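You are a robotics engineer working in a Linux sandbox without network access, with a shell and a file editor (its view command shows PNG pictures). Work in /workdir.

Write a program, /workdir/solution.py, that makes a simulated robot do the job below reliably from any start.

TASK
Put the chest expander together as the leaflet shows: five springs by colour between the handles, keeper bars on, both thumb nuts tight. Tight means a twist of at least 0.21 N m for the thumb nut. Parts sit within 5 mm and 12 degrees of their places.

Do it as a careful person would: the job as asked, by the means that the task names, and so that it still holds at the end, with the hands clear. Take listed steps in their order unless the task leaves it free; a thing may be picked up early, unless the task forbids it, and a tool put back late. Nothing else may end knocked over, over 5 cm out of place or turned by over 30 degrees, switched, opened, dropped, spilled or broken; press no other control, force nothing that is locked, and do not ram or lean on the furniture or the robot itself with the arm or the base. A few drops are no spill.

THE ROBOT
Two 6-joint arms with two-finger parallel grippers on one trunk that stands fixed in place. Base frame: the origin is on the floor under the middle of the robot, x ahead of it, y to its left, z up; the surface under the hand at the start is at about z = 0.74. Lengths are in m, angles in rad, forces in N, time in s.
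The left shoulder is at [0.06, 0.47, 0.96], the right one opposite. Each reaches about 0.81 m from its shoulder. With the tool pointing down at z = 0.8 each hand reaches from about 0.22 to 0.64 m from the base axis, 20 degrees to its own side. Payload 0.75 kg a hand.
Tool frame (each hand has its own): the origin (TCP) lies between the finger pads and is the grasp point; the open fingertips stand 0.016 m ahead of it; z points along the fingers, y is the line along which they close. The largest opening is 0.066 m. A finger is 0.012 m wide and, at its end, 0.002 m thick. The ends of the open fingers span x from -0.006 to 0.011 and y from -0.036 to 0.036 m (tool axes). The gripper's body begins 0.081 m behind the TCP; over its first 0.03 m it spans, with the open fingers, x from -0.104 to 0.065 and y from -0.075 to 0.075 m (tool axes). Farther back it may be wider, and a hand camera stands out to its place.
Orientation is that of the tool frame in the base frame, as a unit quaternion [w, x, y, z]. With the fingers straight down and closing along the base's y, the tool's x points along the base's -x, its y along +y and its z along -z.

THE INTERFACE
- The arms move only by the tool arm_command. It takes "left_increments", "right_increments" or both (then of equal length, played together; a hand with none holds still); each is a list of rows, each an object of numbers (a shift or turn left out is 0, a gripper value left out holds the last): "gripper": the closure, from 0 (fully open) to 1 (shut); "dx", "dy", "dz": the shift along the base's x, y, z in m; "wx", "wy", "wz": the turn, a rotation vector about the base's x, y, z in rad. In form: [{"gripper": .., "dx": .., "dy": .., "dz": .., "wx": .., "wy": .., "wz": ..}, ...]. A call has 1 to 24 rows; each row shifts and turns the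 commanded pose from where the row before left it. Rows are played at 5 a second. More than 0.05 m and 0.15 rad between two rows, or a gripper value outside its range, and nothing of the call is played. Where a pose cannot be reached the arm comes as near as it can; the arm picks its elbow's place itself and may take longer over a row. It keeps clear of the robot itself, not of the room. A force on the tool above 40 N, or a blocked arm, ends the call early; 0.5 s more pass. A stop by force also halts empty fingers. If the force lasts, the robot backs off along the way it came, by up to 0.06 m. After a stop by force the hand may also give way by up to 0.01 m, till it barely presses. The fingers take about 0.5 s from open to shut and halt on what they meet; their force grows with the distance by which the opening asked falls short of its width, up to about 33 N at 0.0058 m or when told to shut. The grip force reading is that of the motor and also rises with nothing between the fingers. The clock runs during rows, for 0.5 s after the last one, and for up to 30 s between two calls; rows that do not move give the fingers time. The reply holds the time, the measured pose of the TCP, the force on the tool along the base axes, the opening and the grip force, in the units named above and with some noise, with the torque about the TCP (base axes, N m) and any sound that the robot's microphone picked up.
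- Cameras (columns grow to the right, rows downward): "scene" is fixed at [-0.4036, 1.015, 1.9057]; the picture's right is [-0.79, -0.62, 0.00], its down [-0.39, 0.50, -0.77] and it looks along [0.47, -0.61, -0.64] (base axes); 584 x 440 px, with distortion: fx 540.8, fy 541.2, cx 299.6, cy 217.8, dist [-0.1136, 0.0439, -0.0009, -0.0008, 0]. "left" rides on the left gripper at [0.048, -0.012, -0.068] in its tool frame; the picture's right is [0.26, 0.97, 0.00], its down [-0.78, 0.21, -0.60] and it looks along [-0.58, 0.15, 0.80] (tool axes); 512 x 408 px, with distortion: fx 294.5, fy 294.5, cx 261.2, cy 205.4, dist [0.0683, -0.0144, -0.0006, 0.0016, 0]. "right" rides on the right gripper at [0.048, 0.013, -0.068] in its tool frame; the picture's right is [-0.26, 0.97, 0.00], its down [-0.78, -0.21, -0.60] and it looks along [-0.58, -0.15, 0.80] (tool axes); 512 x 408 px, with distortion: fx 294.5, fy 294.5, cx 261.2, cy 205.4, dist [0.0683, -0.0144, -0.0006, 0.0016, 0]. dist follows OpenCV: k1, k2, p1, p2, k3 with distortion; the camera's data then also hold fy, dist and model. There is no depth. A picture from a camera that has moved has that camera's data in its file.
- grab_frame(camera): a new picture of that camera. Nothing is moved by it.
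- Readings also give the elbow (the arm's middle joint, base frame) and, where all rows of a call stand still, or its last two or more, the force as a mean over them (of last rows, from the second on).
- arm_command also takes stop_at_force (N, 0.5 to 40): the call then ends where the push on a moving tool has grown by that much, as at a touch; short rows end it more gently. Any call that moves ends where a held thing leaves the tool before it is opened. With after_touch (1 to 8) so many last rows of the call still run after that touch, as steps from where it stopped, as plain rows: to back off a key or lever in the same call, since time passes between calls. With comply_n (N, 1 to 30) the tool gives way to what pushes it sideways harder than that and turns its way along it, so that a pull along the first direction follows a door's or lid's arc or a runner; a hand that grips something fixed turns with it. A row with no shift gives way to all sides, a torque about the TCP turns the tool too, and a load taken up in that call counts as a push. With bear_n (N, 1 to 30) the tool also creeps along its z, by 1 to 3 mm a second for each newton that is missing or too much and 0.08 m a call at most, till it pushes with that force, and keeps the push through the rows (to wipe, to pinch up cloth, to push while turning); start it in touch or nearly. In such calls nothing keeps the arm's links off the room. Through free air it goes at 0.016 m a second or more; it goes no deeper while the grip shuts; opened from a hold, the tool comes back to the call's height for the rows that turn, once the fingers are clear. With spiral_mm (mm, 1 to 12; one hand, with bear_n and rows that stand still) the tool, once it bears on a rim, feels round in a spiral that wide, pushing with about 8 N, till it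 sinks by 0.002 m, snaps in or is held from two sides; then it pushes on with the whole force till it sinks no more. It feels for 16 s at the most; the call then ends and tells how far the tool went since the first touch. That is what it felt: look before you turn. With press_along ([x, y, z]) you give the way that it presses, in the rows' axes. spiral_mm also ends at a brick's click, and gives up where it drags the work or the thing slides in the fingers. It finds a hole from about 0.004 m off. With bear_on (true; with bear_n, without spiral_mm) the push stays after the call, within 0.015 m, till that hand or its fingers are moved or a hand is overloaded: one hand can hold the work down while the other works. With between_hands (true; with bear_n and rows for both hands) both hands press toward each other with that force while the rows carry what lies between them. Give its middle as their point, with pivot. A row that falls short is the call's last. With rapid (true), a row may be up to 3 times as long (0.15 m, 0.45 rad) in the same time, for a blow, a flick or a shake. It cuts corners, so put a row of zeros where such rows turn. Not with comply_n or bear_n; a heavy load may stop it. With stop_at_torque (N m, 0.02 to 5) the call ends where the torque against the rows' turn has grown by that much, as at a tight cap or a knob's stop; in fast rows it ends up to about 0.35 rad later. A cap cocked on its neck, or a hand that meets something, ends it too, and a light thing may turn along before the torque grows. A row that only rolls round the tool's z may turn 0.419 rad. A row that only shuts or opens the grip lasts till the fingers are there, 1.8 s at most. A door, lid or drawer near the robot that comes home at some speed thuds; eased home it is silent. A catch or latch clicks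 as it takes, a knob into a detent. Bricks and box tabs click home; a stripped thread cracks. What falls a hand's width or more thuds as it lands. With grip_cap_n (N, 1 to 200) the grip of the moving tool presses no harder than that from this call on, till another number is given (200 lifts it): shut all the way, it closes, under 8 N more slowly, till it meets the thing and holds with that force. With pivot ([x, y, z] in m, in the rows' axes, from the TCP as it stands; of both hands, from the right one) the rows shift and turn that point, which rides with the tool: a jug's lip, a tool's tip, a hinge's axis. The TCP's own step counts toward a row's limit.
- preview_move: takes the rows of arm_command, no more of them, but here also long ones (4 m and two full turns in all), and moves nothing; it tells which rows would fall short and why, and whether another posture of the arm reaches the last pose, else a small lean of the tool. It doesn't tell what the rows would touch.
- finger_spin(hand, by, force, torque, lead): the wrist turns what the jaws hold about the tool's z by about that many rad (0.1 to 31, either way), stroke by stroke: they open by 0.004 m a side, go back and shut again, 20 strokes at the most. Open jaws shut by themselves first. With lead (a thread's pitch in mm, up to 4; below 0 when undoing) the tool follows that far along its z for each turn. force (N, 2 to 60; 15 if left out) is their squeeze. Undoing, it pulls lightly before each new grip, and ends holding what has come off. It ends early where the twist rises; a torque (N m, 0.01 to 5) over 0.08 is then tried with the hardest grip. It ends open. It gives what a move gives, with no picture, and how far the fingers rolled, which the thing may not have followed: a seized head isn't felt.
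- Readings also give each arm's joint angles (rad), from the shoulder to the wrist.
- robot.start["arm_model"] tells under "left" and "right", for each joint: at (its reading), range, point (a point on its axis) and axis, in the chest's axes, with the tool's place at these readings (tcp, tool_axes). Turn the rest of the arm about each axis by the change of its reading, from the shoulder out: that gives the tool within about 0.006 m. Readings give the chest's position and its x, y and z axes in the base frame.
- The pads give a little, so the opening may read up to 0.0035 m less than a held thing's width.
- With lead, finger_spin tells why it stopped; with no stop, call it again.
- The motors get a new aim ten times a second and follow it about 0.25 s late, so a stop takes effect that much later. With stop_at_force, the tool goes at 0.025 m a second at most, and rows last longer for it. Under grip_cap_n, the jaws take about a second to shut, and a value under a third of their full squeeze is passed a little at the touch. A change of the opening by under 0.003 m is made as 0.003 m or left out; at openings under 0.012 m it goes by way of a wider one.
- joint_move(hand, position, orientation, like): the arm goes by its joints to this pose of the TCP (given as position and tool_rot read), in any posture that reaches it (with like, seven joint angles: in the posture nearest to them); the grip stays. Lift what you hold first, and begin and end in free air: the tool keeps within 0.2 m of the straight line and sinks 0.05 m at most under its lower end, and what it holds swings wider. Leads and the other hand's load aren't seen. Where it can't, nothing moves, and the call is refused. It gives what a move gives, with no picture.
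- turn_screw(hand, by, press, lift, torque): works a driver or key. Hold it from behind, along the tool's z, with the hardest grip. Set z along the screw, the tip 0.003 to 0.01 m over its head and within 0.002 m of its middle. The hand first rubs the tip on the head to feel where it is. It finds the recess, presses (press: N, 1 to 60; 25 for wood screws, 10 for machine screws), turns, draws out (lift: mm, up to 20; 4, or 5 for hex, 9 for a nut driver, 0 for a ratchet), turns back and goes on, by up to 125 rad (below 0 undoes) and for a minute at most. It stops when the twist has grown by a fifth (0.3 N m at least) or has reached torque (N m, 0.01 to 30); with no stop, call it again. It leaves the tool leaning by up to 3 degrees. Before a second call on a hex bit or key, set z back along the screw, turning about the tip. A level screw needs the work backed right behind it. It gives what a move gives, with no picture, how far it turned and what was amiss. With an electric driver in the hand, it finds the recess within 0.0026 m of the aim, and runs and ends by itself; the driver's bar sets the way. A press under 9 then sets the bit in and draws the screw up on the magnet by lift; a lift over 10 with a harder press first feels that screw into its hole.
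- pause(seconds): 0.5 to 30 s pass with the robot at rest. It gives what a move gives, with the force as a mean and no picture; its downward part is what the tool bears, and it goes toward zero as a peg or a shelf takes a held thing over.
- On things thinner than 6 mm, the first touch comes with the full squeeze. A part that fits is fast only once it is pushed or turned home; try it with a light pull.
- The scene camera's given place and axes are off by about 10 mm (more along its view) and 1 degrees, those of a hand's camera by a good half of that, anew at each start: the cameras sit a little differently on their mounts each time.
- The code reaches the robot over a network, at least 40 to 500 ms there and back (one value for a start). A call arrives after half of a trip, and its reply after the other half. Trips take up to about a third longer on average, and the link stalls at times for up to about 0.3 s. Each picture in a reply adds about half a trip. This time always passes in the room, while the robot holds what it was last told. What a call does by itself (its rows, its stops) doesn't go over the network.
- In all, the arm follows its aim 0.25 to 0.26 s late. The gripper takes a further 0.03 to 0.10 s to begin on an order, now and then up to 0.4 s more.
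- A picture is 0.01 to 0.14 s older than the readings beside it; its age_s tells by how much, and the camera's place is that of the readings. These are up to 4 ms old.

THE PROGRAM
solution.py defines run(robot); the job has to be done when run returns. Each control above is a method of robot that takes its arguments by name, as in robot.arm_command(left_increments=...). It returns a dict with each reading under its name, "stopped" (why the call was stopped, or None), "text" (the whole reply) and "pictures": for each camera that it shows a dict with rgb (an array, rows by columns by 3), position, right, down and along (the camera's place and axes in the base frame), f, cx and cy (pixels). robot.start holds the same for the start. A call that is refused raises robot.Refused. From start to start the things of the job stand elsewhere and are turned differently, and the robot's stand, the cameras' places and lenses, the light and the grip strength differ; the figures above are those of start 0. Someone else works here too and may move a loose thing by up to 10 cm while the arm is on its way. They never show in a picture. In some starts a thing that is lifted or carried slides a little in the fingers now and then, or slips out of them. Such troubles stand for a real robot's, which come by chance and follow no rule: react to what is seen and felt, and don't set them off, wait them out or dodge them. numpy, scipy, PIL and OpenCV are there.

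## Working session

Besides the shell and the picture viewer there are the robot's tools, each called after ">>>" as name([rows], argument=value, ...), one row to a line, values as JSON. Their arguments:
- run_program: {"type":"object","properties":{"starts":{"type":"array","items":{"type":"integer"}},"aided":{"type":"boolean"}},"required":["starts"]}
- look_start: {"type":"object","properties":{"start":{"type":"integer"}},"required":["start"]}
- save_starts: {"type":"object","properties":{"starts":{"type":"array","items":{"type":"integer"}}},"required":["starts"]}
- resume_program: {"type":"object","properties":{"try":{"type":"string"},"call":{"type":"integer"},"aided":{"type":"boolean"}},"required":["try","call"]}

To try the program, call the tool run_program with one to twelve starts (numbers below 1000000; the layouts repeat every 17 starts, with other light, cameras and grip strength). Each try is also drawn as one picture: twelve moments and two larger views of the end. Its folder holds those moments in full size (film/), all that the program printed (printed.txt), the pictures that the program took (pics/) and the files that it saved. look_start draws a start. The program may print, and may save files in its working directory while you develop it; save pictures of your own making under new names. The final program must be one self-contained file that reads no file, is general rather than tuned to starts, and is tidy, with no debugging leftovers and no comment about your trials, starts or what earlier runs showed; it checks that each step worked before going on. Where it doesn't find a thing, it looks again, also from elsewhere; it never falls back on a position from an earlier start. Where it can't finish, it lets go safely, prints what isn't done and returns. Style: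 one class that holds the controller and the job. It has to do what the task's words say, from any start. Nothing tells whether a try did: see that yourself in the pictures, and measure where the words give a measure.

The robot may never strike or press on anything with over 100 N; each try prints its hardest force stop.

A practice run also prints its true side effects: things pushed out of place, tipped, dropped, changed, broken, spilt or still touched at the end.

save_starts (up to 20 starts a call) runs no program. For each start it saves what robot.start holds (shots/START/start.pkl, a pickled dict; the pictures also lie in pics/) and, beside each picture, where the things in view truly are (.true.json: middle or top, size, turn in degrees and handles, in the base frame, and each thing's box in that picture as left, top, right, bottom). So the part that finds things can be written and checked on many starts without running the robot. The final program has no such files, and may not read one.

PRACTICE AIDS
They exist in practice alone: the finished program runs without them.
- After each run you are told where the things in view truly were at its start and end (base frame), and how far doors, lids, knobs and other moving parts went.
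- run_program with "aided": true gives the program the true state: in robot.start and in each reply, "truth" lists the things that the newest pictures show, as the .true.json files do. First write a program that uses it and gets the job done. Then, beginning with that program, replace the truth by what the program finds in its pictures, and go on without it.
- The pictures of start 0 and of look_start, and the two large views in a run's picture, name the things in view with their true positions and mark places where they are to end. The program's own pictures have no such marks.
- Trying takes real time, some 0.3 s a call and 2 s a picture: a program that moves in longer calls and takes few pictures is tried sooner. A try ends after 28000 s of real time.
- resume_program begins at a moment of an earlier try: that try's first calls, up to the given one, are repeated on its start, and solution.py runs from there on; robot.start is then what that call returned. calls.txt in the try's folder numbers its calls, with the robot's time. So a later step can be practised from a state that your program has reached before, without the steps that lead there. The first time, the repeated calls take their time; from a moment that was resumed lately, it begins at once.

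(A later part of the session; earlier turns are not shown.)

```bash
cd /workdir/src; cat e_handle.py z_dev.py x8.py x4.py build.py
```

```text
    # ------------------------------------------------------------------- taking and laying down

    @staticmethod
    def level(pose):
        return flat(*pose[:3, 3], yaw_of(pose))

    def grasp_frame(self, part):
        """The part's pose as the holds are reckoned from it: a spring's roll and a doubtful slant do not count."""
        if part in self.nuts and part.holder:
            return frame(part.pose[:3, 3], part.holder.hold.pose[:3, :3].T)
        if part in self.springs:
            along = part.pose[:3, 0]
            across = np.cross((0, 0, -1 if part.holder else 1), along)
            across /= np.linalg.norm(across)
            return frame(part.pose[:3, 3], np.c_[along, across, np.cross(along, across)])
        return self.level(part.pose) if not part.holder and part.pose[2, 2] > 0.998 else part.pose

    def carrying(self, arm, goal, rise=0.0):
        """The tool pose that has the held part so far above the goal."""
        return raised(goal, rise) @ inverse(self.grasp_frame(arm.part))

    @staticmethod
    def alike(part, pose):
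        """All poses in which the part would lie just as in this one."""
        return [pose @ flat(0, 0, 0, yaw) for yaw in np.arange(0, 6.2, part.period or np.pi / 6)]

    def crowded(self, part, tool, width):
        """Whether the opened fingers would meet another part."""
        points = np.array([(x * (1 + rise / 25), side * (width / 2 + thick * (0.002 + rise * 4.5e-4)), 0.016 - rise * 1e-3)
                           for x in (-0.004, 0.003, 0.01) for side in (1, -1) for thick in (0, 1) for rise in (0, 6, 12, 20, 30)])
        return any(inside(other.model, carry(inverse(other.pose) @ tool, points), 5e-4) for other in self.parts
                   if other is not part and other not in self.boards and other.pose is not None and not other.holder)

    def ways(self, arm, part, start, goal):
        """The cost of each hold for carrying a part from start to goal, and the goal's best form for it."""
        poses = np.array([hold.pose for hold in part.model.holds])
        goals = self.alike(part, goal)
        there = np.array([strain(arm, goal @ poses) for goal in goals])
        costs = np.array([hold.cost for hold in part.model.holds]) + strain(arm, start @ poses) + there.min(0)
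        return costs, [goals[k] for k in there.argmin(0)]

    def best_way(self, part, goal, arms, suits=lambda hold, end: True):
        """Arm, hold and goal for one carry, or None if no single arm can do it."""
        start, options = self.grasp_frame(part), []
        for arm in arms:
            costs, goals = self.ways(arm, part, start, goal)
            options += [(cost, arm, hold, end) for cost, hold, end in zip(costs, part.model.holds, goals)
                        if cost < np.inf and suits(hold, end)]
        for cost, arm, hold, end in sorted(options, key=lambda option: option[0]):
            if all(self.reach(arm, raised(pose @ hold.pose, rise), elbow=0.42) is not None
                   for pose in (start, end) for rise in (0, 0.08)) and not self.crowded(part, start @ hold.pose, hold.width + 0.008):
                return SimpleNamespace(cost=cost, arm=arm, hold=hold, goal=end)
        return None

    def free_poses(self, model, height, ignored, yaws, rank, margin, count=12):
        """For each heading, the best-ranked places where a model fits on the bare table."""
        others = [part for part in self.parts if part not in ignored and part.pose is not None and not part.holder]
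        free = (self.table & ~self.footprint(others, margin=margin)).astype(np.uint8)
        for yaw in yaws:
            (x0, y0, _), (x1, y1, _) = model.low, model.high
            corners = carry(flat(0, 0, 0, yaw), [(x0, y0, 0), (x1, y0, 0), (x1, y1, 0), (x0, y1, 0)])[:, :2] / MAP_PITCH
            half = int(np.abs(corners).max()) + 1
            kernel = cv2.fillConvexPoly(np.zeros((2 * half + 1,) * 2, np.uint8), np.rint(corners + half).astype(np.int32), 1)
            places = MAP_CORNER + MAP_PITCH * np.argwhere(cv2.erode(free, kernel, borderValue=0))[:, ::-1]
            for k in np.argsort(rank(places, yaw))[:count * 4:4]:
                yield flat(*places[k], height, yaw)

    def distance(self, arm, places):
        return np.linalg.norm(places - arm.points[1][:2], axis=-1)

    def stopover(self, part, goal, last):
        """A way to a free place from which the last arm can take the part on to its goal."""
        start = self.grasp_frame(part)
        first = min(self.arms, key=lambda arm: self.distance(arm, start[:2, 3]))
        padded = SimpleNamespace(low=part.model.low - 0.011, high=part.model.high + 0.011)
        options = []
        for pose in self.free_poses(padded, TABLE + (0.0075 if part in self.springs else 0), [part],
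                                    np.arange(0, part.period or 0.1, np.pi / 6),
                                    lambda places, yaw: np.maximum(np.maximum(self.distance(first, places), self.distance(last, places)), 0.55)
                                    + 0.05 * np.linalg.norm(places - start[:2, 3], axis=1), 0.015):
            options.append((self.ways(first, part, start, pose)[0].min() + self.ways(last, part, pose, goal)[0].min(), pose))
        for cost, pose in sorted(options, key=lambda option: option[0])[:8]:
            way = cost < np.inf and self.best_way(part, pose, [first])
            if way:
                return way
        raise RuntimeError(f"a {part.name} is out of reach")

    def grasp(self, part, way, margin=0.006):
        """Shuts the fingers on a part, after a look from above and another from close by."""
        arm, hold = way.arm, way.hold
        goal = self.grasp_frame(part) @ hold.pose
        for rise in (0.08, 0.022):
            self.travel(arm, raised(goal, rise))
            if not self.look(arm, part):
                part.missing = True
                raise RuntimeError("it is not where it was")
            before, goal = goal, self.grasp_frame(part) @ hold.pose
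            if np.abs(twist(inverse(before) @ goal) / ([0.012] * 3 + [0.12] * 3)).max() > 1:
                raise RuntimeError("it has been moved")
        self.grip(arm, hold.width + 2 * margin)
        self.settle(arm, raised(goal, 0.018), 0.0015, height=0.003)
        self.move(arm, raised(goal, 0.003))
        self.settle(arm, goal, 0.001, height=0.001, tries=5)
        self.shake([part], 0.0005)
        if np.linalg.norm(self.miss(arm, goal)) > 0.0035:
            raise RuntimeError("the fingers do not get to it")
        self.grip(arm, 0.0)
        self.report("gripped", part, mm(arm.width), six(inverse(goal) @ self.tool(arm)))
        if not -0.005 < arm.width - hold.width < 0.003:
            self.grip(arm, hold.width + 2 * margin)
            raise RuntimeError("the fingers missed it")
        # The shut fingers have centred the part and squared it to their faces.
        tips = self.tool(arm) @ frame(TIP)
        off = twist(inverse(tips) @ self.grasp_frame(part) @ hold.pose @ frame(TIP))
        off *= (0, 1, 0, 0, 0, part.period > 0)
        off[3] = 0 if hold.round else np.arcsin((inverse(tips) @ part.pose)[1, 2])
        self.forget(part, frame(TIP) @ step(-off) @ inverse(tips) @ part.pose)
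        part.holder, arm.part, arm.hold = arm, part, hold
        self.doubt[part.at, part.at] += self.slid(part, 1.0)

    def pick(self, part, way):
        if part.pose[2, 3] < TABLE + BOARD + 0.003:
            part.home = self.level(part.pose)
        self.grasp(part, way)
        self.move(way.arm, raised(self.tool(way.arm), 0.035), pace=0.4)

    def check_hold(self, arm, *others):
        """Checks by the opening and by a picture that the part is in the hand, and learns how it sits there."""
        part = arm.part
        if arm.width < arm.hold.width - 0.006:
            raise RuntimeError("it has slipped out")
        seen = self.look(arm, part, *others)
        self.report("held", part, mm(arm.width), six(part.pose @ arm.hold.pose))
        return seen

    def let_go(self, arm, margin=0.004):
        """Opens a little, rises clear, and only then opens wide."""
        part, arm.part = arm.part, None
        self.hand_over(part, None)
        self.shake([part], 0.0008, 0.002)
        self.grip(arm, arm.hold.width + 2 * margin)
        self.move(arm, raised(self.tool(arm), 0.03), pace=0.4)
        self.grip(arm, self.OPEN)
        self.move(arm, raised(self.tool(arm), 0.04))

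    def lay(self, arm, goal, within=0.002, watched=False):
        """Lays the held part down; goal() tells where. The other hand's camera may help."""
        part = arm.part
        if np.linalg.norm(self.miss(arm, self.carrying(arm, goal()))[0, :2]) > 0.02:
            self.travel(arm, self.carrying(arm, goal(), 0.04), pace=0.7)
            self.check_hold(arm)
            self.move(arm, self.carrying(arm, goal(), 0.007), pace=0.5)
        else:
            self.move(arm, raised(self.tool(arm), 0.004), pace=0.5)
            self.check_hold(arm)
        if watched:
            self.look(self.other(arm), *self.handles)
        corners = carry(part.pose, np.array([part.model.low, part.model.high]) * (1, 1, 0))
        self.settle(arm, self.carrying(arm, goal(), 0.0025), within, corners, 0.001)
        self.report("laid", part, six(inverse(goal()) @ self.place(part)), self.reply[arm.name + "_contact_force"])
        self.let_go(arm)
        self.rests(part, goal()[2, 3])
        part.missing = not self.look(arm, part)
        self.report("lies", part, six(inverse(goal()) @ self.place(part)))

    def rests(self, part, height):
        """Tells the filter that a part lies level at this height."""
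        self.fuse(lambda: (part.pose, adjoint(inverse(part.pose)) @ self.place_rates(part)),
                  flat(*part.pose[:2, 3], height, yaw_of(part.pose)), spread(0, 0, 1 / 0.0002, 1 / 0.002, 1 / 0.002, 0))

    def off(self, part, goal):
        """How far the rim of a part is from where the goal would have it."""
        corners = np.array(list(itertools.product(*zip(part.model.low, part.model.high))))
        if not part.period:
            return np.linalg.norm(part.pose[:3, 3] - goal[:3, 3])
        return min(np.linalg.norm(carry(part.pose, corners) - carry(pose, corners), axis=1).max()
                   for pose in self.alike(part, goal))

    def bring(self, part, goal, arm, within=0.002, watched=False):
        """One carry toward a place on the table: to the place itself, or else to a stopover on the way there."""
        near = self.off(part, goal()) < 0.018
        way = self.best_way(part, goal(), [arm], lambda hold, end: not near or np.trace(inverse(end) @ part.pose) > 3)
        if way and way.cost < 1:
            turned = inverse(goal()) @ way.goal
            if watched:
                self.watch(self.other(arm))
            (self.grasp if near else self.pick)(part, way)
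            self.lay(arm, lambda: goal() @ turned, within, watched)
        else:
            way = self.stopover(part, goal(), arm)
            self.report("stopover", part, way.arm.name, six(way.goal), way.hold.tilt, way.hold.lean)
            self.pick(part, way)
            self.lay(way.arm, lambda: way.goal)

    def choose_site(self):
        """The middle of the expander, x toward the left handle: on bare table, each stud well within an arm's reach."""
        core = SimpleNamespace(low=WHOLE.low + (0, 0.006, 0), high=WHOLE.high - (0, 0.006, 0))
        ignored = self.handles + self.keepers + self.nuts + self.springs

        def rank(places, yaw):
            half = 0.12 * np.array([np.cos(yaw), np.sin(yaw)])
            far = np.maximum(self.distance(self.left, places + half), self.distance(self.right, places - half))
            return np.maximum(far, 0.53) + 0.03 * abs(yaw - np.pi / 2) + 0.05 * far

        options = [(rank(pose[:2, 3], yaw_of(pose)) - 2 * margin, pose) for margin in (0.012, 0.008, 0.004)
                   for pose in self.free_poses(core, TABLE, ignored, np.radians(np.arange(30, 151, 3)), rank, margin, 1)]
        if not options:
            raise RuntimeError("there is no room on the table")
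        return min(options, key=lambda option: option[0])[1]

    def parking(self, part, arm):
        """A free place beside the work, well within an arm's reach."""
        def rank(places, yaw):
            aside = np.linalg.norm(places - self.site[:2, 3], axis=1)
            return np.abs(self.distance(arm, places) - 0.42) + 0.1 * aside + 10 * np.maximum(0.3 - aside, 0)

        padded = SimpleNamespace(low=part.model.low - 0.02, high=part.model.high + 0.02)
        return next(self.free_poses(padded, TABLE, [part], [np.pi / 2], rank, 0.01))


import pickle, time, traceback, builtins
_log=open('log.txt','w') if __name__!='dev' else None
def print(*a):
    builtins.print(*a,file=_log,flush=True)
T0=time.time()
np.set_printoptions(suppress=True, linewidth=220)
def overlay(job,view,scale=1):
    im=cv2.resize(np.clip(view.image,0,255).astype(np.uint8),None,fx=scale,fy=scale,interpolation=cv2.INTER_CUBIC)
    job.stage(view)
    for p in job.parts:
        if p.pose is None: continue
        T=inverse(job.camera(view.arm))@job.place(p); ch=outline(p.model,inverse(T)[:3,3]); P=carry(T,p.model.points[ch]); P=P[job.in_sight(view,P,view.things)]
        for u in project(view,P): im[min(int((u[1]+.5)*scale),im.shape[0]-1),min(int((u[0]+.5)*scale),im.shape[1]-1)]=(0,255,0) if id(p) in view.fits else (255,0,255)
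    return im
def mm(x): return (np.asarray(x)*1e3).round(1)
def six(T): t=twist(T); return np.r_[t[:3]*1e3,np.degrees(t[3:])].round(1)
class Dev(Expander):
    calls=0; looks=0; moves=None; keep=True
    def __init__(s,robot):
        super().__init__(robot); s._models=[p.model for p in s.parts]+[s.barred]
    def state(s):
        d={k:v for k,v in s.__dict__.items() if k not in('robot','view','moves','reply','_models','keep')}
        import io
        f=io.BytesIO(); p=pickle.Pickler(f); big={id(q):('model',i) for i,q in enumerate(s._models)}; big.update({id(a.grid):('grid',i) for i,a in enumerate(s.arms)})
        p.persistent_id=lambda o: big.get(id(o)); p.dump(d); return f.getvalue()
    def restore(s,b):
        import io
        u=pickle.Unpickler(io.BytesIO(b)); u.persistent_load=lambda k: s._models[k[1]] if k[0]=='model' else s.arms[k[1]].grid
        s.__dict__.update(u.load())
    def call(s,control,**a):
        s.calls+=1; r=super().call(control,**a)
        if s.moves is None: s.moves=[]
        s.moves.append(dict(call=s.calls,control=control,stopped=r['stopped'],**{a.name:dict(q=a.joints,aim=a.aim,bias=a.bias,F=r[a.name+'_contact_force'],M=r[a.name+'_moment'],part=bool(a.part)) for a in s.arms}))
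        if r['stopped']: print('  STOP',s.calls,r['stopped'][:200])
        if 'sound' in r['text'].lower() or 'heard' in r['text'].lower(): print('  SOUND',s.calls,[l for l in r['text'].split('\n') if 'sound' in l.lower() or 'heard' in l.lower()])
        return r
    def drive(s,arm,target,*a,**k):
        q0=arm.joints; ok=super().drive(arm,target,*a,**k)
        if s.moves is None: s.moves=[]
        s.moves.append(dict(h=arm.name,q0=q0,q=arm.joints,aim=arm.aim,target=target,a=a,bias=arm.bias,band=arm.band,k=k,F=s.reply[arm.name+'_contact_force']))
        return ok
    def develop(s,arm,picture):
        s.calls+=1; s.looks+=1
        if s.keep: pickle.dump(dict(state=s.state(),arm=arm.name,picture=picture),open(f'L{s.calls:04d}.pkl','wb'))
        return super().develop(arm,picture)
    def study(s,v,wanted=()):
        ok=super().study(v,wanted)
        print(f'   L{s.calls}',v.arm.name[0],'ok' if ok else 'FAIL',' '.join(f"{'*' if p in wanted else ''}{p.name[:2]}"+(f"{v.fits[id(p)].support*100:.0f}/{getattr(v.fits[id(p)],'level','n')}" if id(p) in v.fits else '--') for p in s.parts if id(p) in v.fits or p in wanted))
        cv2.imwrite(f'L{s.calls:04d}.jpg',overlay(s,v)[...,::-1],[1,92]); return ok
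    def report(s,what,part,*a): print(s.calls,what,part.name,*a)
    def tq(s,arm): return round(-float(chain(arm,arm.joints)[0][:3,2]@s.reply[arm.name+'_moment']),3)
    def lap(s): return f"t {s.reply['clock']:.0f} wall {time.time()-T0:.0f}"
    def mark(s,name):
        pickle.dump(dict(state=s.state(),start={k:v for k,v in s.start0.items() if k!='truth'}),open(f'M_{name}.pkl','wb')); print('MARK',name,s.calls,'t',s.reply['clock'])
def begin(robot,resume=None,cls=None):
    cls=cls or Dev
    if resume:
        d=pickle.load(open(resume,'rb')); job=cls(SimpleNamespace(start=d['start'])); job.restore(d['state']); job.robot=robot; job.start0=d['start']
        job.call('pause',seconds=0.5)
    else:
        job=cls(robot); job.start0=robot.start; pickle.dump(robot.start,open('start.pkl','wb'))
    return job
def finish(job): pickle.dump(job.moves,open('moves.pkl','wb'))

def loop(s,until=None,troubles=2):
    n=0
    while True:
        if any(p.missing for p in s.parts): print('MISSING',[p.name for p in s.parts if p.missing]); s.recover()
        name,action=next(s.steps(),(None,None))
        if name is None or (until and until in name): return
        n+=1; print('STEP',name,s.lap()); s.mark(str(s.calls))
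        if n>30: return
        try: action()
        except RuntimeError as e:
            print('TROUBLE',name,e); troubles-=1
            if troubles<0: return
            s.recover()
def setup(s):
    s.survey()
    s.plan(); print('site',six(s.site))
    cv2.imwrite('map.png',draw_map(s)[...,::-1]); s.mark('survey')
def draw_map(s,extra=()):
    im=np.zeros(s.table.shape+(3,),np.uint8); im[s.table]=(120,120,120); im[s.footprint(s.boards)]=(200,180,130); im[s.footprint([p for p in s.parts if p not in s.boards and not p.holder])]=(255,60,60)
    for e in extra: im[e]=(60,200,255)
    for a in s.arms: cv2.circle(im,tuple(np.rint((a.points[1][:2]-MAP_CORNER)/MAP_PITCH).astype(int)),int(0.595/MAP_PITCH),(0,255,0),1)
    return im.transpose(1,0,2)[::-1,::-1]
def load(run,n,cls=None):
    d=pickle.load(open(f'{run}/L{n:04d}.pkl','rb')); s=(cls or Dev)(SimpleNamespace(start=pickle.load(open(run+'/start.pkl','rb')))); s.restore(d['state']); s.keep=False
    arm=s.left if d['arm']=='left' else s.right
    return s,Expander.develop(s,arm,d['picture'])
def tr(s,arm):
    r=s.robot.grab_frame(camera=arm.name); s.calls+=1
    print('     T',[(t['name'][-3:],t['centre'],t['yaw']) for t in r.get('truth',[]) if 'handle' in t['name'] or 'nut' in t['name']])
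def run(robot):
    s=begin(robot,'/workdir/runs/017_start0/M_tight.pkl'); s.keep=True
    pickle.dump(s.start0,open('start.pkl','wb'))
    for arm, handle, keeper, nut in zip(s.arms, s.handles, s.keepers, s.nuts):
        arm.handle, arm.keeper, arm.nut, arm.shut, arm.tight, arm.bias = handle, keeper, nut, False, False, s.SAG
    s.right.aim=s.right.joints; s.right.shut=True; s.left.tight=True
    print([p.name for p in s.parts],[p.holder and p.holder.name for p in s.parts],s.right.part,[h.model is s.barred for h in s.handles])
    try:
        s.rise(s.right); s.grip(s.right,s.OPEN); s.shake(s.handles,0.004); s.jostle(s.left); s.inspect()
        print('skew',mm(s.skew(s.left)),mm(s.skew(s.right)))
        s.fasten(s.left); tr(s,s.left)
        loop(s,troubles=1); s.mark('end'); tr(s,s.left); tr(s,s.right)
    except Exception: traceback.print_exc(); s.mark('end')
    finish(s)
def run(robot):
    s=begin(robot); s.keep=True
    try:
        setup(s); loop(s,troubles=1); s.mark('end')
    except Exception: traceback.print_exc()
    finish(s)cat: build.py: No such file or directory
```

```bash
cd /workdir/src; cat f_job.py
```

```text
    # -------------------------------------------------------------- handles, springs and keepers

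    def watch(self, arm):
        """Points an arm's camera along the springs, from beyond the pegs of its handle."""
        handle = arm.handle.pose
        pose = self.viewpoint(arm, carry(handle, (0, 0, 0.02)), 0.2, yaw_of(handle) + np.pi, (0.4, 0.25))
        if pose is None:
            raise RuntimeError("the handle is out of reach")
        if np.abs(twist(inverse(pose) @ self.tool(arm)) / ([0.015] * 3 + [0.1] * 3)).max() > 1:
            self.travel(arm, pose)

    def inspect(self, *parts):
        """Looks at both handles and at these parts from both ends of the expander."""
        unseen = self.handles + list(parts)
        for arm in self.arms:
            self.watch(arm)
            self.grip(arm, self.OPEN)
            self.look(arm, *self.handles, *parts)
            unseen = [part for part in unseen if id(part) not in self.view.fits]
        self.miss_parts(unseen)

    @staticmethod
    def miss_parts(parts):
        for part in parts:
            part.missing = not part.holder
        if parts:
            raise RuntimeError(f"a {parts[0].name} cannot be made out")

    def facing(self):
        """The second handle's place."""
        return self.level(self.handles[0].pose) @ flat(0.24, 0, 0, np.pi)

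    def pegs(self, spring):
        """Where the spring's eyes belong: right, then left."""
        y = 0.028 * (self.springs.index(spring) - 2)
        return np.array([carry(arm.handle.pose, (0, arm.side * y, 0.01125)) for arm in (self.right, self.left)])

    def span(self, spring):
        """By how much the spring's pegs are farther apart than its eyes."""
        return np.linalg.norm(np.diff(self.pegs(spring), axis=0)) - 0.24

    def mismatch(self):
        """How far the pegs are from a spring's length apart; sideways counts half."""
        second, place = self.handles[1].pose, self.facing()
        return max(*[abs(self.span(spring)) for spring in self.springs], np.linalg.norm((second - place)[:3, 3]) / 2,
                   0.02 * abs(wrap(yaw_of(second) - yaw_of(place))))

    def seat(self, part):
        """The part's pose in the finished expander."""
        if part in self.springs:
            right, left = self.pegs(part)
            return flat(*(left + right) / 2, np.arctan2(*(left - right)[1::-1]))
        lot, height = (self.keepers, 0.0125) if part in self.keepers else (self.nuts, 0.022)
        return self.level(self.handles[lot.index(part)].pose) @ flat(0, 0, height)

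    def is_seated(self, part):
        """Whether a part is on its pegs; a nut may still be high on its stud."""
        if part not in self.parts:
            return True
        if part.pose is None or part.holder:
            return False
        if part in self.springs:
            eyes = carry(part.pose, EYES)
            return min(np.linalg.norm(order - self.pegs(part), axis=1).max() for order in (eyes, eyes[::-1])) < 0.005
        if part in self.nuts:
            x, y, z = (inverse(self.seat(part)) @ part.pose)[:3, 3]
            return np.hypot(x, y) < 0.004 and z < 0.0098
        return self.off(part, self.seat(part)) < 0.004

    def way_to_seat(self, part, arm):
        """The way for an arm to take a part straight to its seat: nuts held upright, springs by their right end."""
        seat = self.seat(part)

        def suits(hold, end):
            if part in self.springs:
                return (inverse(seat) @ end @ hold.pose)[0, 3] < 0
            return not hold.lean and (part in self.keepers or not hold.tilt)

        return self.best_way(part, seat, [arm], suits)

    def in_the_way(self, part):
        work = self.footprint([SimpleNamespace(model=WHOLE)], [self.site])
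        return (self.footprint([part], margin=0.01) & work).any()

    def park(self, part, arm):
        spot = self.parking(part, arm)
        self.bring(part, lambda: spot, arm)

    def mate(self, part, arm, marks, entry, depth):
        """Picks a part and lowers it over its pegs. It meets them at the entry's height over its seat."""
        way, other = self.way_to_seat(part, arm), self.other(arm)
        if way is None:
            raise RuntimeError("it is out of reach")
        turned = inverse(self.seat(part)) @ way.goal
        handles, seen = (arm.handle, (other if part in self.springs else arm).handle), set()
        self.pick(part, way)
        self.watch(other)

        def goal(rise):
            return self.carrying(arm, self.seat(part) @ turned, rise)

        def gaps():
            return carry(self.place(part), marks) - carry(self.seat(part) @ turned, marks)

        def observe(what):
            seen.discard(id(part))
            self.check_hold(arm, handles[0])
            seen.update(self.view.fits)
            self.look(other, part, handles[1])
            seen.update(self.view.fits)
            self.report(what, part, mm(gaps()).ravel(), six(part.pose @ arm.hold.pose))
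            self.miss_parts([thing for thing in (part, *handles) if id(thing) not in seen])
            if abs(self.tool(arm)[2, 2]) < 0.85 or abs(part.pose[1, 2]) > 0.35:
                raise RuntimeError("it sits askew in the hand")
            if part in self.springs and abs(self.span(part)) > 0.003:
                raise RuntimeError("the handles have shifted")

        self.travel(arm, goal(entry + 0.02), pace=0.6)
        for _ in range(4):
            observe("over")
            self.move(arm, goal(entry + 0.007), pace=0.5)
            for _ in range(3):
                self.settle(arm, goal(entry + 0.003), 0.001, carry(part.pose, marks), tries=6)
                observe("hover")
                if np.linalg.norm(gaps()[:, :2], axis=1).max() < 0.0017:
                    break
            self.settle(arm, goal(entry + 0.003), 0.0007, carry(part.pose, marks), 0.002)
            for _ in range(8):
                target = max(depth, gaps()[:, 2].mean() - 0.009)
                self.nudge(arm, goal(target), carry(part.pose, marks), touch=True, pace=0.25)
                height = gaps()[:, 2].mean()
                self.report("lowered", part, mm(gaps()).ravel(), self.reply[arm.name + "_contact_force"])
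                if height < depth + 0.003:
                    break
                if height > target + 0.004:
                    self.settle(arm, goal(height + 0.002), 0.0007, carry(part.pose, marks), tries=4)
            self.doubt[part.at, part.at] += self.slid(part, 0.5)
            observe("down")
            if np.linalg.norm(gaps()[:, :2], axis=1).max() < 0.004 and gaps()[:, 2].max() < depth + 0.0043:
                return
            self.move(arm, raised(self.tool(arm), entry + 0.012 - gaps()[:, 2].min()), pace=0.4)
        raise RuntimeError("it does not go on")

    def put_on(self, part, arm, marks, entry):
        self.mate(part, arm, marks, entry, 0.002)
        self.let_go(arm)
        part.missing = not self.look(arm, part, *self.handles)
        self.report("sits", part, six(inverse(self.seat(part)) @ part.pose), self.is_seated(part), mm(self.mismatch()))

    def put_spring(self, spring):
        self.put_on(spring, self.right, EYES, 0.023 if spring is self.springs[2] else 0.012)

    def put_keeper(self, arm):
        """Puts a keeper bar on, if all springs prove to be on. What is then fixed needs no place of its own."""
        if all(keeper in self.parts for keeper in self.keepers):
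            self.inspect(*self.springs)
            self.report("inspected", arm.keeper, [self.is_seated(spring) for spring in self.springs])
            if not all(map(self.is_seated, self.springs)):
                raise RuntimeError("a spring is off its pegs")
        if not self.is_seated(arm.keeper):
            self.put_on(arm.keeper, arm, HOLES, 0.0205)
        if arm.keeper.missing or not self.is_seated(arm.keeper):
            raise RuntimeError("it does not lie on its pegs")
        self.parts.remove(arm.keeper)
        arm.handle.model = self.barred
        if self.other(arm).keeper not in self.parts:
            self.table &= ~self.footprint(self.springs, margin=0.02)
            self.parts = [part for part in self.parts if part not in self.springs]

    # -------------------------------------------------------------------------------- the nuts

    def start_nut(self, arm):
        """Sets a nut on its stud and gives it a first turn while pressing."""
        self.mate(arm.nut, arm, np.zeros((1, 3)), 0.0115, 0.0055)
        self.hand_over(arm.nut, None)
        arm.part = None
        self.roll(arm, min(self.wound(arm) + 2.9, 3.0), 0.25, stop_at_torque=0.15)
        self.rise(arm)
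        self.shake([arm.handle], 0.002)
        self.shake([arm.nut], 0.002, 0.002)
        arm.nut.missing = not self.look(arm, arm.nut, arm.handle)
        self.report("started", arm.nut, six(inverse(self.seat(arm.nut)) @ arm.nut.pose))

    def steady(self, arm):
        """Holds a handle by its grip, so that the other hand can turn a nut against it."""
        way = self.best_way(arm.handle, arm.handle.pose, [arm], lambda hold, end: not hold.tilt and not hold.lean)
        if way is None:
            raise RuntimeError("the handle is out of reach")
        self.grasp(arm.handle, way)
        arm.part = None
        self.relax(arm)

    def tie(self, arm):
        """Tells the filter that a nut sits upright on its stud."""
        def expect():
            rates = self.place_rates(arm.nut) - self.place_rates(arm.handle)
            return inverse(arm.handle.pose) @ arm.nut.pose, adjoint(inverse(arm.nut.pose)) @ rates

        pose = expect()[0]
        self.fuse(expect, flat(0, 0, pose[2, 3], yaw_of(pose)), spread(1 / 0.0003, 1 / 0.0003, 0, 1 / 0.01, 1 / 0.01, 0))

    def jostle(self, arm, held=False):
        """Allows for a nut and its handle having moved together; while held, the nut has followed the fingers."""
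        shift = frame((carry(self.tool(arm), self.NUT) - arm.nut.pose[:3, 3]) * (held, held, 0))
        arm.nut.pose, arm.handle.pose = shift @ arm.nut.pose, shift @ arm.handle.pose
        self.shake([arm.nut], 0.003, 0.0015)
        self.shake([arm.handle], 0.003)
        self.tie(arm)

    def see_nut(self, arm):
        """Looks at a nut on its stud. Gives its height over the seat."""
        if not self.look(arm, arm.nut, arm.handle):
            self.miss_parts([arm.nut, arm.handle])
        self.tie(arm)
        return (arm.nut.pose - self.seat(arm.nut))[2, 3]

    def nut_pose(self, arm, yaw):
        """The tool pose for turning a nut, with the fingertips clear of the keeper."""
        x, y, z = self.seat(arm.nut)[:3, 3]
        return downward((x, y, max(z, arm.nut.pose[2, 3])), yaw) @ frame(-self.NUT)

    def take_nut(self, arm, wound, force):
        """Winds the open hand back, centres it on the nut and shuts it. Gives the nut's height."""
        self.roll(arm, self.wound(arm) - wound)
        height = self.see_nut(arm)
        goal = self.nut_pose(arm, yaw_of(self.tool(arm)))
        self.settle(arm, goal, 0.0012, tries=6)
        self.relax(arm)
        self.report("take", arm.nut, mm(height), mm(carry(inverse(self.tool(arm)), arm.nut.pose[:3, 3])), six(arm.handle.pose), self.lap())
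        if np.linalg.norm(self.miss(arm, goal)) > 0.005:
            raise RuntimeError("the fingers do not get to it")
        self.grip(arm, 0.0, grip_cap_n=force)
        if not 0.021 < arm.width < 0.03:
            raise RuntimeError("the fingers missed it")
        return height

    def leave_nut(self, arm):
        self.jostle(arm, held=True)
        self.release(arm)

    def run_down(self, arm):
        """Turns a nut stroke by stroke with a light grip until it bears on the keeper. Keeps the stud in its place."""
        home, low = self.level(arm.handle.pose), 0
        for _ in range(14):
            height = self.take_nut(arm, 2.9, 20)
            aside = carry(inverse(home), carry(self.tool(arm), self.NUT))[1]
            shift = -aside * home[:3, 1] * (abs(aside) > 0.004) - (0, 0, 0.003 * (height > 0.0063))
            if shift.any():
                self.nudge(arm, frame(shift) @ self.tool(arm), touch=True, pace=0.5)
            stopped = self.roll(arm, self.wound(arm) + 2.9, 0.25, stop_at_torque=0.07)
            self.report("stroke", arm.nut, mm(shift), mm(self.miss(arm, self.nut_pose(arm, 0))), self.wound(arm), arm.width, self.tq(arm))
            if stopped:
                self.relax(self.other(arm))
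            self.leave_nut(arm)
            low += height < 0.0015
            if stopped and height < 0.0025 or low > 2:
                return
        raise RuntimeError("it does not run down")

    def skew(self, arm):
        """How far the other handle's stud lies beside the middle line of an arm's handle."""
        return (inverse(self.level(self.place(arm.handle))) @ self.place(self.other(arm).handle))[1, 3]

    def square(self, arm, skew):
        """Takes up the play of the eyes, which sets the handles parallel. The first nut to be tight also fixes
        the angle of the springs, so until then the holding hand steers that angle to the given skew."""
        other = self.other(arm)
        push = self.place(other.handle)[:3, 0] * (0.008 if other.tight else -0.008)
        for _ in range(2):
            self.nudge(other, frame(push) @ self.tool(other), touch=True, pace=0.4)
            self.report("drawn", arm.nut, six(self.place(other.handle)), mm(self.miss(arm, self.nut_pose(arm, 0))), self.reply[other.name + "_contact_force"], self.reply[arm.name + "_contact_force"])
        for _ in range(0 if other.tight else 4):
            self.look(other, other.handle)
            self.jostle(arm, held=True)
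            self.see_nut(arm)
            self.report("skew", arm.nut, mm(self.skew(arm)), mm(self.skew(other)), mm(carry(inverse(self.tool(arm)), arm.nut.pose[:3, 3])))
            if id(arm.handle) not in self.view.fits or abs(self.skew(arm) - skew) < 0.0012:
                break
            self.roll(other, np.clip((skew - self.skew(arm)) / 0.325, -0.1, 0.1), 0.03)

    def tighten(self, arm, skew):
        """Backs a nut off, squares the expander and turns the nut in, step by step, until the twist has risen enough."""
        self.take_nut(arm, 1.5, 200)
        self.roll(arm, -1.1, 0.15)
        arm.tight = False
        self.square(arm, skew)
        twists = []
        while not arm.tight and len(twists) < 45 and arm.width > 0.021:
            self.roll(arm, 0.05, still=2)
            twists.append(-chain(arm, arm.joints)[0][:3, 2] @ self.reply[arm.name + "_moment"])
            arm.tight = len(twists) > 7 and twists[-1] > np.median(twists[1:7]) + self.TWIST
        self.report("tightened", arm.nut, np.round(twists, 2), self.wound(arm), arm.width)
        self.leave_nut(arm)
        arm.tight &= self.see_nut(arm) < 0.0025

    def fasten(self, arm):
        """Runs a started nut down and tightens it. If that leaves the expander out of square, it tightens anew."""
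        other, skew = self.other(arm), 0.0
        for _ in range(3):
            self.steady(other)
            yaw = yaw_of(arm.handle.pose) + np.pi
            self.travel(arm, raised(self.nut_pose(arm, yaw), 0.02))
            self.grip(arm, 0.048)
            self.jostle(arm)
            self.see_nut(arm)
            self.move(arm, raised(self.nut_pose(arm, yaw), 0.003), pace=0.5)
            if not arm.tight:
                self.run_down(arm)
            self.tighten(arm, skew)
            self.rise(other)
            self.rise(arm)
            self.shake([other.handle], 0.003)
            self.jostle(arm)
            self.inspect()
            self.report("square", arm.nut, mm(self.skew(arm)), mm(self.skew(other)), mm(self.span(self.springs[2])), arm.tight)
            if not arm.tight:
                raise RuntimeError("it does not get tight")
            if max(abs(self.skew(arm)), abs(self.skew(other))) < 0.003:
                return
            skew -= 0.7 * self.skew(arm)

    # --------------------------------------------------------------------------------- the job

    def plan(self):
        """Chooses where to build and gives each arm the handle, keeper and nut of its end."""
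        self.site = self.choose_site()
        self.handles.sort(key=lambda handle: handle.pose[1, 3])
        for lot in (self.keepers, self.nuts):
            lot.sort(key=lambda part: -self.distance(self.right, part.pose[:2, 3]))
        for arm, handle, keeper, nut in zip(self.arms, self.handles, self.keepers, self.nuts):
            arm.handle, arm.keeper, arm.nut = handle, keeper, nut

    def steps(self):
        """The steps that are not done, as names and actions, in the leaflet's order."""
        first, second = self.handles
        start = self.site @ flat(0.12, 0, 0, np.pi)
        bare = all(keeper in self.parts for keeper in self.keepers)
        loose = [k for k in (2, 1, 3, 0, 4) if bare and not self.is_seated(self.springs[k])]
        if len(loose) == 5 and self.off(first, start) > 0.015:
            yield "the first handle", partial(self.bring, first, lambda: start, self.left)
        if loose and self.mismatch() > (0.0017 if len(loose) == 5 else 0.0024):
            yield "the second handle", partial(self.bring, second, self.facing, self.right, 0.0007, True)
        for arm in self.arms:
            for part in (arm.keeper, arm.nut):
                if not self.is_seated(part) and (loose and self.in_the_way(part) or not self.way_to_seat(part, arm)):
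                    yield f"fetching the {arm.name} {part.name}", partial(self.park, part, arm)
        for k in loose:
            yield f"spring {k + 1} ({self.springs[k].name})", partial(self.put_spring, self.springs[k])
        for arm in self.arms:
            if arm.keeper in self.parts:
                yield f"the {arm.name} keeper bar", partial(self.put_keeper, arm)
        for arm in self.arms:
            if not arm.tight and not self.is_seated(arm.nut):
                yield f"putting on the {arm.name} thumb nut", partial(self.start_nut, arm)
            if not arm.tight:
                yield f"tightening the {arm.name} thumb nut", partial(self.fasten, arm)

    def recover(self):
        """Brings both hands up empty and finds whatever has gone missing."""
        for arm in self.arms:
            self.rise(arm)
            part = arm.part
            if part and arm.width < arm.hold.width - 0.006:
                self.hand_over(part, None)
                arm.part, part.missing = None, True
            elif part:
                home = self.slot() if part in self.springs else part.home
                home = min(self.alike(part, home), key=lambda pose: strain(arm, self.carrying(arm, pose)))
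                self.lay(arm, lambda: home)
            if arm.width < self.OPEN - 0.004:
                self.grip(arm, self.OPEN)
        for part in self.parts:
            if part.pose is None or part.missing:
                self.find(part)

    def slot(self):
        """A free place on the rails of the spring board."""
        slots = [self.boards[1].pose @ flat(0, 0.042 * k, 0.01925) for k in range(-2, 3)]
        others = np.array([spring.pose[:3, 3] for spring in self.springs if spring.pose is not None and not spring.holder])
        return max(slots, key=lambda slot: np.linalg.norm(others - slot[:3, 3], axis=1).min())
```

```bash
cd /workdir/src; sed -n 315,475p a_geom.py; sed -n 1,75p b_filter.py; cat ../build.py
```

```text
def search(view, model, pose, doubt, chosen, spots, random):
    """The pose near the expected one that best matches the cues, by sampling ever more narrowly."""
    points, _, normals, lengths = image_edges(view, model, pose, chosen)
    rates = edge_rates(view, pose, points, normals)
    blur = np.sqrt(np.mean(((rates @ doubt) * rates).sum(1)))
    if blur < 0.8:
        return pose
    share = lengths * model.weights[chosen]
    picked = np.searchsorted(np.cumsum(share) / share.sum(), (np.arange(120) + 0.5) / 120)
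    probes = np.vstack([model.points[chosen[picked]], model.spots[spots]]).astype(np.float32)
    layers = np.r_[sense_of(normals[picked]), SENSES + model.tints[spots]]
    weights = np.r_[np.full(120, 1 / 120), np.full(len(spots), 0.4 / max(len(model.spots), 1))]
    values, axes = np.linalg.eigh(doubt)
    root = axes * np.sqrt(values.clip(0))
    count = int(np.clip(150 * blur, 300, 2500))
    best, scale = np.zeros((1, 6)), 1.2
    while blur * scale > 0.6:
        tries = np.vstack([best, best[random.integers(len(best), size=count)] + scale * random.normal(size=(count, 6))])
        moves = tries @ root.T
        rotations = (pose[:3, :3] @ turn(moves[:, 3:])).astype(np.float32)
        moved = probes @ rotations.transpose(0, 2, 1) + carry(pose, moves[:, :3]).astype(np.float32)[:, None]
        cues = blurred_cues(view, 1 if blur * scale < 4 else 2.5 if blur * scale < 12 else 5)
        scores = cues[(layers, *pixels(view, moved))] @ weights - 0.004 * np.square(tries).sum(1)
        best, scale = tries[np.argsort(-scores)[:max(6, count // 40)]], scale * 0.6
    return pose @ step(root @ best[0])


def refine(view, model, pose, expected, doubt, chosen):
    """Fits the samples to the nearest edges. Gives the pose, what the picture tells of it, and the support."""
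    prior = np.zeros((7, 7))
    prior[:6, :6], prior[6, 6] = np.linalg.inv(doubt + 1e-12 * np.eye(6)), 1 / 0.3 ** 2
    swell = 0.0
    for reach in (4, 3, 3, 2, 2, 1.5, 1.5):
        points, places, normals, lengths = image_edges(view, model, pose, chosen)
        rates = edge_rates(view, pose, points, normals)
        rates = np.c_[rates, np.sign((rates[:, :3] * model.outward[chosen]).sum(1))]
        offsets, strengths = nearest_edges(view, places + swell * rates[:, 6:] * normals, normals, reach)
        weights = strengths * np.minimum(lengths / 3, 1) * np.minimum(model.trust[chosen], 1)
        weights /= (1 + (offsets / (0.5 * reach)) ** 2) ** 2 * 0.5 ** 2
        info, pull = rates.T @ (rates * weights[:, None]), rates.T @ (weights * offsets)
        change = np.linalg.solve(info + prior, pull + prior @ np.r_[twist(inverse(pose) @ expected), -swell])
        pose, swell, pull = pose @ step(change[:6]), swell + change[6], pull - info @ change
    # All outlines may look a little too wide or too narrow; that freedom is taken out of the result.
    link = info[:6, 6] / (info[6, 6] + prior[6, 6])
    pull = pull[:6] - link * (pull[6] - prior[6, 6] * swell)
    info = info[:6, :6] - np.outer(link, info[6, :6])
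    middle = np.average(points, axis=0, weights=lengths)
    lever = adjoint(frame(carry(inverse(pose), middle)))
    floor = lever @ spread(*[1e-4 + 5e-4 * middle[2]] * 3, *[0.002] * 3) @ lever.T
    soften = np.linalg.inv(np.eye(6) + info @ floor)
    near = np.maximum(1.0, 3.5e-4 * view.lens[0, 0] / points[:, 2])
    matched = (strengths > 0) & (np.abs(offsets) < near)
    return SimpleNamespace(pose=pose, info=soften @ info, pull=soften @ pull, size=lengths.sum(),
                           support=max(np.average(matched, weights=lengths * w[chosen]) for w in (model.weights, model.trust)))


def from_above(view, camera, height, corner, size, pitch):
    """The picture as a map of a level plane: columns along x and rows along y from the corner."""
    plane = inverse(camera) @ np.array([[pitch, 0, corner[0]], [0, pitch, corner[1]], [0, 0, height], [0, 0, 1]])
    warp = dict(M=view.lens @ plane[:3], dsize=size, flags=cv2.INTER_LINEAR | cv2.WARP_INVERSE_MAP)
    ahead = np.add.outer(np.arange(size[1]) * plane[2, 1], np.arange(size[0]) * plane[2, 0]) + plane[2, 2] > 0.02
    return cv2.warpPerspective(view.image, borderMode=cv2.BORDER_REPLICATE, **warp), \
        (cv2.warpPerspective(view.valid.astype(np.float32), **warp) > 0.99) & ahead


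def match(cues, model, period, pitch):
    """Best score and heading of the model's top view at every place of a map of cues."""
    chosen = outline(model, np.array([1e-3, 1e-3, 10.0]))
    chosen = chosen[~hidden(model, np.array([1e-3, 1e-3, 10.0]), model.points[chosen])]
    share = np.linalg.norm(model.runs[chosen, :2], axis=1) * model.weights[chosen]
    chosen = chosen[np.searchsorted(np.cumsum(share) / share.sum(), (np.arange(60) + 0.5) / 60)]
    probes = np.vstack([model.points[chosen], model.spots])
    weights = np.r_[np.full(60, 1 / 60), np.full(len(model.spots), 0.6 / len(model.spots))].astype(np.float32)
    pad = int(np.linalg.norm(probes, axis=1).max() / pitch) + 2
    rows, columns = cues.shape[1:]
    padded = np.pad(cues, ((0, 0), (pad, pad), (pad, pad)), constant_values=0.25)
    best, heading = np.zeros((2, rows, columns), np.float32)
    for yaw in np.arange(0, max(period, 0.01), np.radians(4)):
        rotation = turn((0, 0, yaw))
        runs = model.runs[chosen] @ rotation.T
        layers = np.r_[sense_of(np.c_[-runs[:, 1], runs[:, 0]]), SENSES + model.tints]
        total = np.zeros((rows, columns), np.float32)
        for layer, weight, (x, y, _) in zip(layers, weights, np.rint(probes @ rotation.T / pitch).astype(int) + pad):
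            total += weight * padded[layer, y:y + rows, x:x + columns]
        heading[total > best] = yaw
        best = np.maximum(best, total)
    return best, heading


# -------------------------------------------------------------------------------- kinematics

def chain(arm, joints):
    """The tool's pose at these joint angles, and the twist that each joint gives it."""
    pose, pivots, axes = np.eye(4), [], []
    for point, axis, rotation in zip(arm.points, arm.axes, turn(arm.axes * (joints - arm.zero)[:, None])):
        pivots.append(carry(pose, point))
        axes.append(pose[:3, :3] @ axis)
        pose = pose @ frame(point - rotation @ point, rotation)
    return pose @ arm.home, np.hstack([np.cross(pivots, axes), axes]).T


def solve(arm, goal, joints):
    """The joint angles near the given ones that put the tool at the goal, or None."""
    for _ in range(40):
        pose, twists = chain(arm, joints)
        gap, rates = twist(inverse(pose) @ goal), adjoint(inverse(pose)) @ twists
        if np.abs(gap).max() < 1e-5:
            return joints
        change = np.linalg.solve(rates.T @ rates + 1e-6 * np.eye(6), rates.T @ gap)
        joints = joints + change * min(1, 0.4 / np.abs(change).max())
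        joints[2] = max(joints[2], 0.25)
    return None


def downward(position, yaw, tilt=0.0, lean=0.0):
    """A tool pose with the fingers down and its x along the heading. They tilt toward its -x and lean sideways."""
    return flat(*position, yaw) @ frame(rotation=(np.pi + lean, 0, 0)) @ frame(rotation=(0, -tilt, 0))


def strain(arm, poses):
    """A quick measure of how hard these tool poses are for an arm, there and somewhat higher; infinite if too hard."""
    wrist = poses[..., :3, 3] - 0.2 * poses[..., :3, 2] - arm.points[1] - arm.shift
    radius = np.hypot(wrist[..., 0], wrist[..., 1])
    stretch = np.hypot(radius, np.maximum(np.abs(wrist[..., 2]), np.abs(wrist[..., 2] + 0.08)))
    roll = np.abs(wrap(np.arctan2(poses[..., 1, 0], poses[..., 0, 0]) - np.arctan2(wrist[..., 1], wrist[..., 0]) + np.pi))
    cost = np.maximum(stretch - 0.56, 0) * 8 + np.maximum(0.3 - radius, 0) * 5 + 0.02 * roll ** 2
    return np.where((stretch < 0.596) & (radius > 0.2) & (roll < 2.75), cost, np.inf)


def holds(places, leans=(0,)):
    """Tool poses in a part's frame. A place is (middle of the fingertips, heading, width, cost, is it round)."""
    found = []
    for place, tilt, lean in itertools.product(places, (0, 0.17, 0.32, 0.45, -0.17, -0.32), leans):
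        tip, yaw, width, cost, is_round = place
        tip = np.array(tip) * 1e-3 + (0, 0, 0.004 * abs(tilt) + 0.008 * abs(lean))
        found.append(SimpleNamespace(pose=downward(tip, yaw, tilt, lean) @ frame(-TIP), width=width * 1e-3,
                                     tilt=tilt, lean=lean, round=is_round,
                                     cost=cost + abs(tilt) * (1.5 if tilt < 0 else 1) + 4 * abs(lean)))
    return found


def inside(model, points, grow):
    return any(((points @ planes[:, :3].T + planes[:, 3]).max(1) < grow).any() for planes in model.planes)


def raised(pose, height):
    return frame((0, 0, height)) @ pose


class Expander:
    """The controller and the job."""

    PLAY = np.array([1.2, 1.2, 1.5, 2.0, 2.0, 2.5]) * 1e-3     # slack between a motor and its link
    BAND = np.array([5, 13, 9.5, 3, 2, 3]) * 1e-3              # first guess of how far each joint trails its aim
    SAG = np.array([0, -12, -6, 0, -6, 0]) * 1e-3               # and of how far it hangs off its aim
    OPEN = 0.066
    NUT = np.array([0.0025, 0, 0.021])                          # the foot of a nut that is turned, in the tool frame
    TWIST = 0.28                                                # N m that the nuts get beyond all friction
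    CLEAR = TABLE + 0.1                                         # the TCP's least height on the way

    def __init__(self, robot):
        self.robot, self.reply = robot, robot.start
        self.random = np.random.default_rng(0)
        self.doubt = np.zeros((0, 0))
        self.arms = self.left, self.right = self.new_arm("left", 1), self.new_arm("right", -1)
        handle, keeper, nut, quarter = handle_shape(), keeper_shape(), nut_shape(), np.pi / 2
        handle.holds = holds([((0, y, 3), yaw, 23.2, 0, False) for y in (14, -14) for yaw in (quarter, -quarter)]
                             + [((-85, 0, 9), yaw, 25.6, 0.15, True) for yaw in (quarter, -quarter)], (0, 0.15, -0.15))
        keeper.holds = holds([((0, 0, 3), yaw, 20, 0, False) for yaw in (quarter, -quarter)], (0, 0.15, -0.15, 0.28, -0.28))
        nut.holds = holds([((4 * np.cos(yaw), 4 * np.sin(yaw), 3.5), yaw, 27.2, 0, False)
                           for yaw in np.arange(12) * np.pi / 6])
        self.barred = handle_shape(barred=True)
        self.barred.holds = [hold for hold in handle.holds if hold.round]
        self.handles = [self.new_part("handle", handle, 2 * np.pi, 0.004, 0.012) for _ in range(2)]
        self.springs = [self.new_part(colour + " spring", spring_shape(colour), np.pi, 0.019, 0.0)
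                        for colour in ("yellow", "blue", "red", "blue", "yellow")]
        for spring in self.springs:
            spring.model.holds = holds([((x, 0, -3.5), yaw, 12.9, 0, True) for x, yaw in ((90, 0), (-90, np.pi))])
        self.boards = [self.new_part(tint + " board", board_shape(tint, rails), np.pi, 0.0, BOARD)
                       for tint, rails in (("beige", ()), ("dark", (-120, 120)))]
        self.keepers = [self.new_part("keeper bar", keeper, np.pi, 0.007, 0.009) for _ in range(2)]
        self.nuts = [self.new_part("thumb nut", nut, 0.0, 0.007, 0.013) for _ in range(2)]
        self.parts = self.boards + self.handles + [self.springs[k] for k in (2, 1, 3, 0, 4)] + self.keepers + self.nuts

    # ------------------------------------------------------------------------------ the filter

    def new_state(self, sigmas):
        first = len(self.doubt)
        self.doubt = np.pad(self.doubt, (0, len(sigmas)))
        self.doubt[first:, first:] = spread(*sigmas)
        return slice(first, first + len(sigmas))

    def new_arm(self, name, side):
        start = self.robot.start
        model, picture = start["arm_model"][name], start["pictures"][name]
        chest = frame(start["chest position"], np.transpose(start["chest axes"]))
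        axes = np.array(model["axis"])[JOINTS] @ chest[:3, :3].T
        arm = SimpleNamespace(
            name=name, side=side, zero=np.array(model["at"])[JOINTS], limits=np.array(model["range"])[JOINTS],
            points=carry(chest, np.array(model["point"])[JOINTS]), axes=axes / np.linalg.norm(axes, axis=1)[:, None],
            home=chest @ step(twist(frame(model["tcp"], np.transpose(model["tool_axes"])))),
            joints=np.array(start[name + "_joint angles"])[JOINTS], width=start[name + "_grip_width"],
            offsets=np.zeros(6), play=np.zeros(6), shift=np.zeros(3), band=self.BAND, bias=self.SAG,
            part=None, shut=False, tight=False,
            at_offsets=self.new_state([0.04] * 6), at_play=self.new_state(self.PLAY),
            at_shift=self.new_state([0.004] * 3), at_mount=self.new_state([0.005] * 3 + [0.008] * 3))
        # The hand is told to point straight down at the start, and sags a little below that.
        arm.aim = solve(arm, downward(chain(arm, arm.joints)[0][:3, 3] + (0, 0, 0.006), np.pi), arm.joints)
        camera = frame(picture["position"], np.transpose([picture[axis] for axis in ("right", "down", "along")]))
        arm.mount = inverse(chain(arm, arm.joints)[0]) @ step(twist(camera))
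        arm.lens = np.array([[picture["f"], 0, picture["cx"]], [0, picture["f"], picture["cy"]], [0, 0, 1]])
        true_lens = arm.lens + np.diag([0, picture["fy"] - picture["f"], 0])
        arm.grid = cv2.initUndistortRectifyMap(true_lens, np.array(picture["dist"], float), None, arm.lens,
                                               picture["rgb"].shape[1::-1], cv2.CV_32FC1)
        return arm

    def new_part(self, name, model, period, height, rim):
        """period: the turn after which it looks alike; height: its usual place over the table; rim: of its outline."""
        return SimpleNamespace(at=self.new_state([0.0] * 6), name=name, kind=name.split()[-1], model=model,
                               period=period, height=height, rim=rim, home=None, pose=None, holder=None, missing=False)

    def tool(self, arm):
        """Where the tool truly is."""
        return frame(arm.shift) @ chain(arm, arm.joints + arm.offsets + arm.play)[0]

    def tool_rates(self, arm):
        rates = np.zeros((6, len(self.doubt)))
        twists = adjoint(frame(arm.shift)) @ chain(arm, arm.joints + arm.offsets + arm.play)[1]
        rates[:, arm.at_offsets], rates[:, arm.at_play], rates[:3, arm.at_shift] = twists, twists, np.eye(3)
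        return rates

    def camera(self, arm):
        return self.tool(arm) @ arm.mount

    def place(self, part):
import sys
def build(files,out):
    open(out,'w').write(''.join(open('src/'+f).read() for f in files))
if __name__=='__main__':
    import glob,os
    core=sorted(os.path.basename(f) for f in glob.glob('src/[a-f]_*.py'))
    build(core,'core.py'); build(core+['z_dev.py'],'dev.py')
    if len(sys.argv)>1: build(core+sys.argv[1:],'solution.py')
```

>>> resume_program(try="017_start0", call=783, aided=true)

```text
start 0: the program ran to its end; ended at 2246 s after 511 calls; force stops 0; side effects: none; picture: runs/021_start0/film.png
truly, at the start (base frame, m): expander handle middle [0.5, 0.074, 0.756], turned -95.0 degrees; expander handle middle [0.44, 0.247, 0.764], turned 82.0 degrees; yellow expander spring middle [0.476, -0.382, 0.759], turned -8.0 degrees; blue expander spring middle [0.482, -0.341, 0.759], turned -8.0 degrees; red expander spring middle [0.458, -0.507, 0.759], turned -8.0 degrees; blue expander spring middle [0.464, -0.465, 0.759], turned -8.0 degrees; yellow expander spring middle [0.47, -0.424, 0.759], turned -8.0 degrees; keeper bar middle [0.548, 0.274, 0.752], turned -4.0 degrees; keeper bar middle [0.603, 0.271, 0.752], turned -4.0 degrees; thumb nut middle [0.394, 0.358, 0.755], turned -94.0 degrees; thumb nut middle [0.475, 0.368, 0.755], turned -136.0 degrees; expander parts board middle [0.488, 0.279, 0.744], turned -94.0 degrees; expander spring board middle [0.47, -0.424, 0.749], turned -98.0 degrees
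truly, at the end (base frame, m): expander handle middle [0.344, 0.073, 0.756], turned -90.0 degrees; expander handle middle [0.345, -0.252, 0.757], turned 91.0 degrees; yellow expander spring middle [0.401, -0.091, 0.751], turned 90.0 degrees; blue expander spring middle [0.373, -0.091, 0.751], turned 90.0 degrees; red expander spring middle [0.344, -0.091, 0.751], turned 90.0 degrees; blue expander spring middle [0.316, -0.091, 0.751], turned 90.0 degrees; yellow expander spring middle [0.288, -0.091, 0.751], turned 90.0 degrees; keeper bar middle [0.344, -0.21, 0.757], turned -90.0 degrees; keeper bar middle [0.344, 0.03, 0.757], turned 90.0 degrees; thumb nut middle [0.345, -0.209, 0.769], turned -127.0 degrees; thumb nut middle [0.344, 0.03, 0.769], turned 153.0 degrees; expander spring board middle [0.47, -0.428, 0.749], turned -97.0 degrees; expander parts board middle [0.488, 0.279, 0.744], turned -94.0 degrees
```

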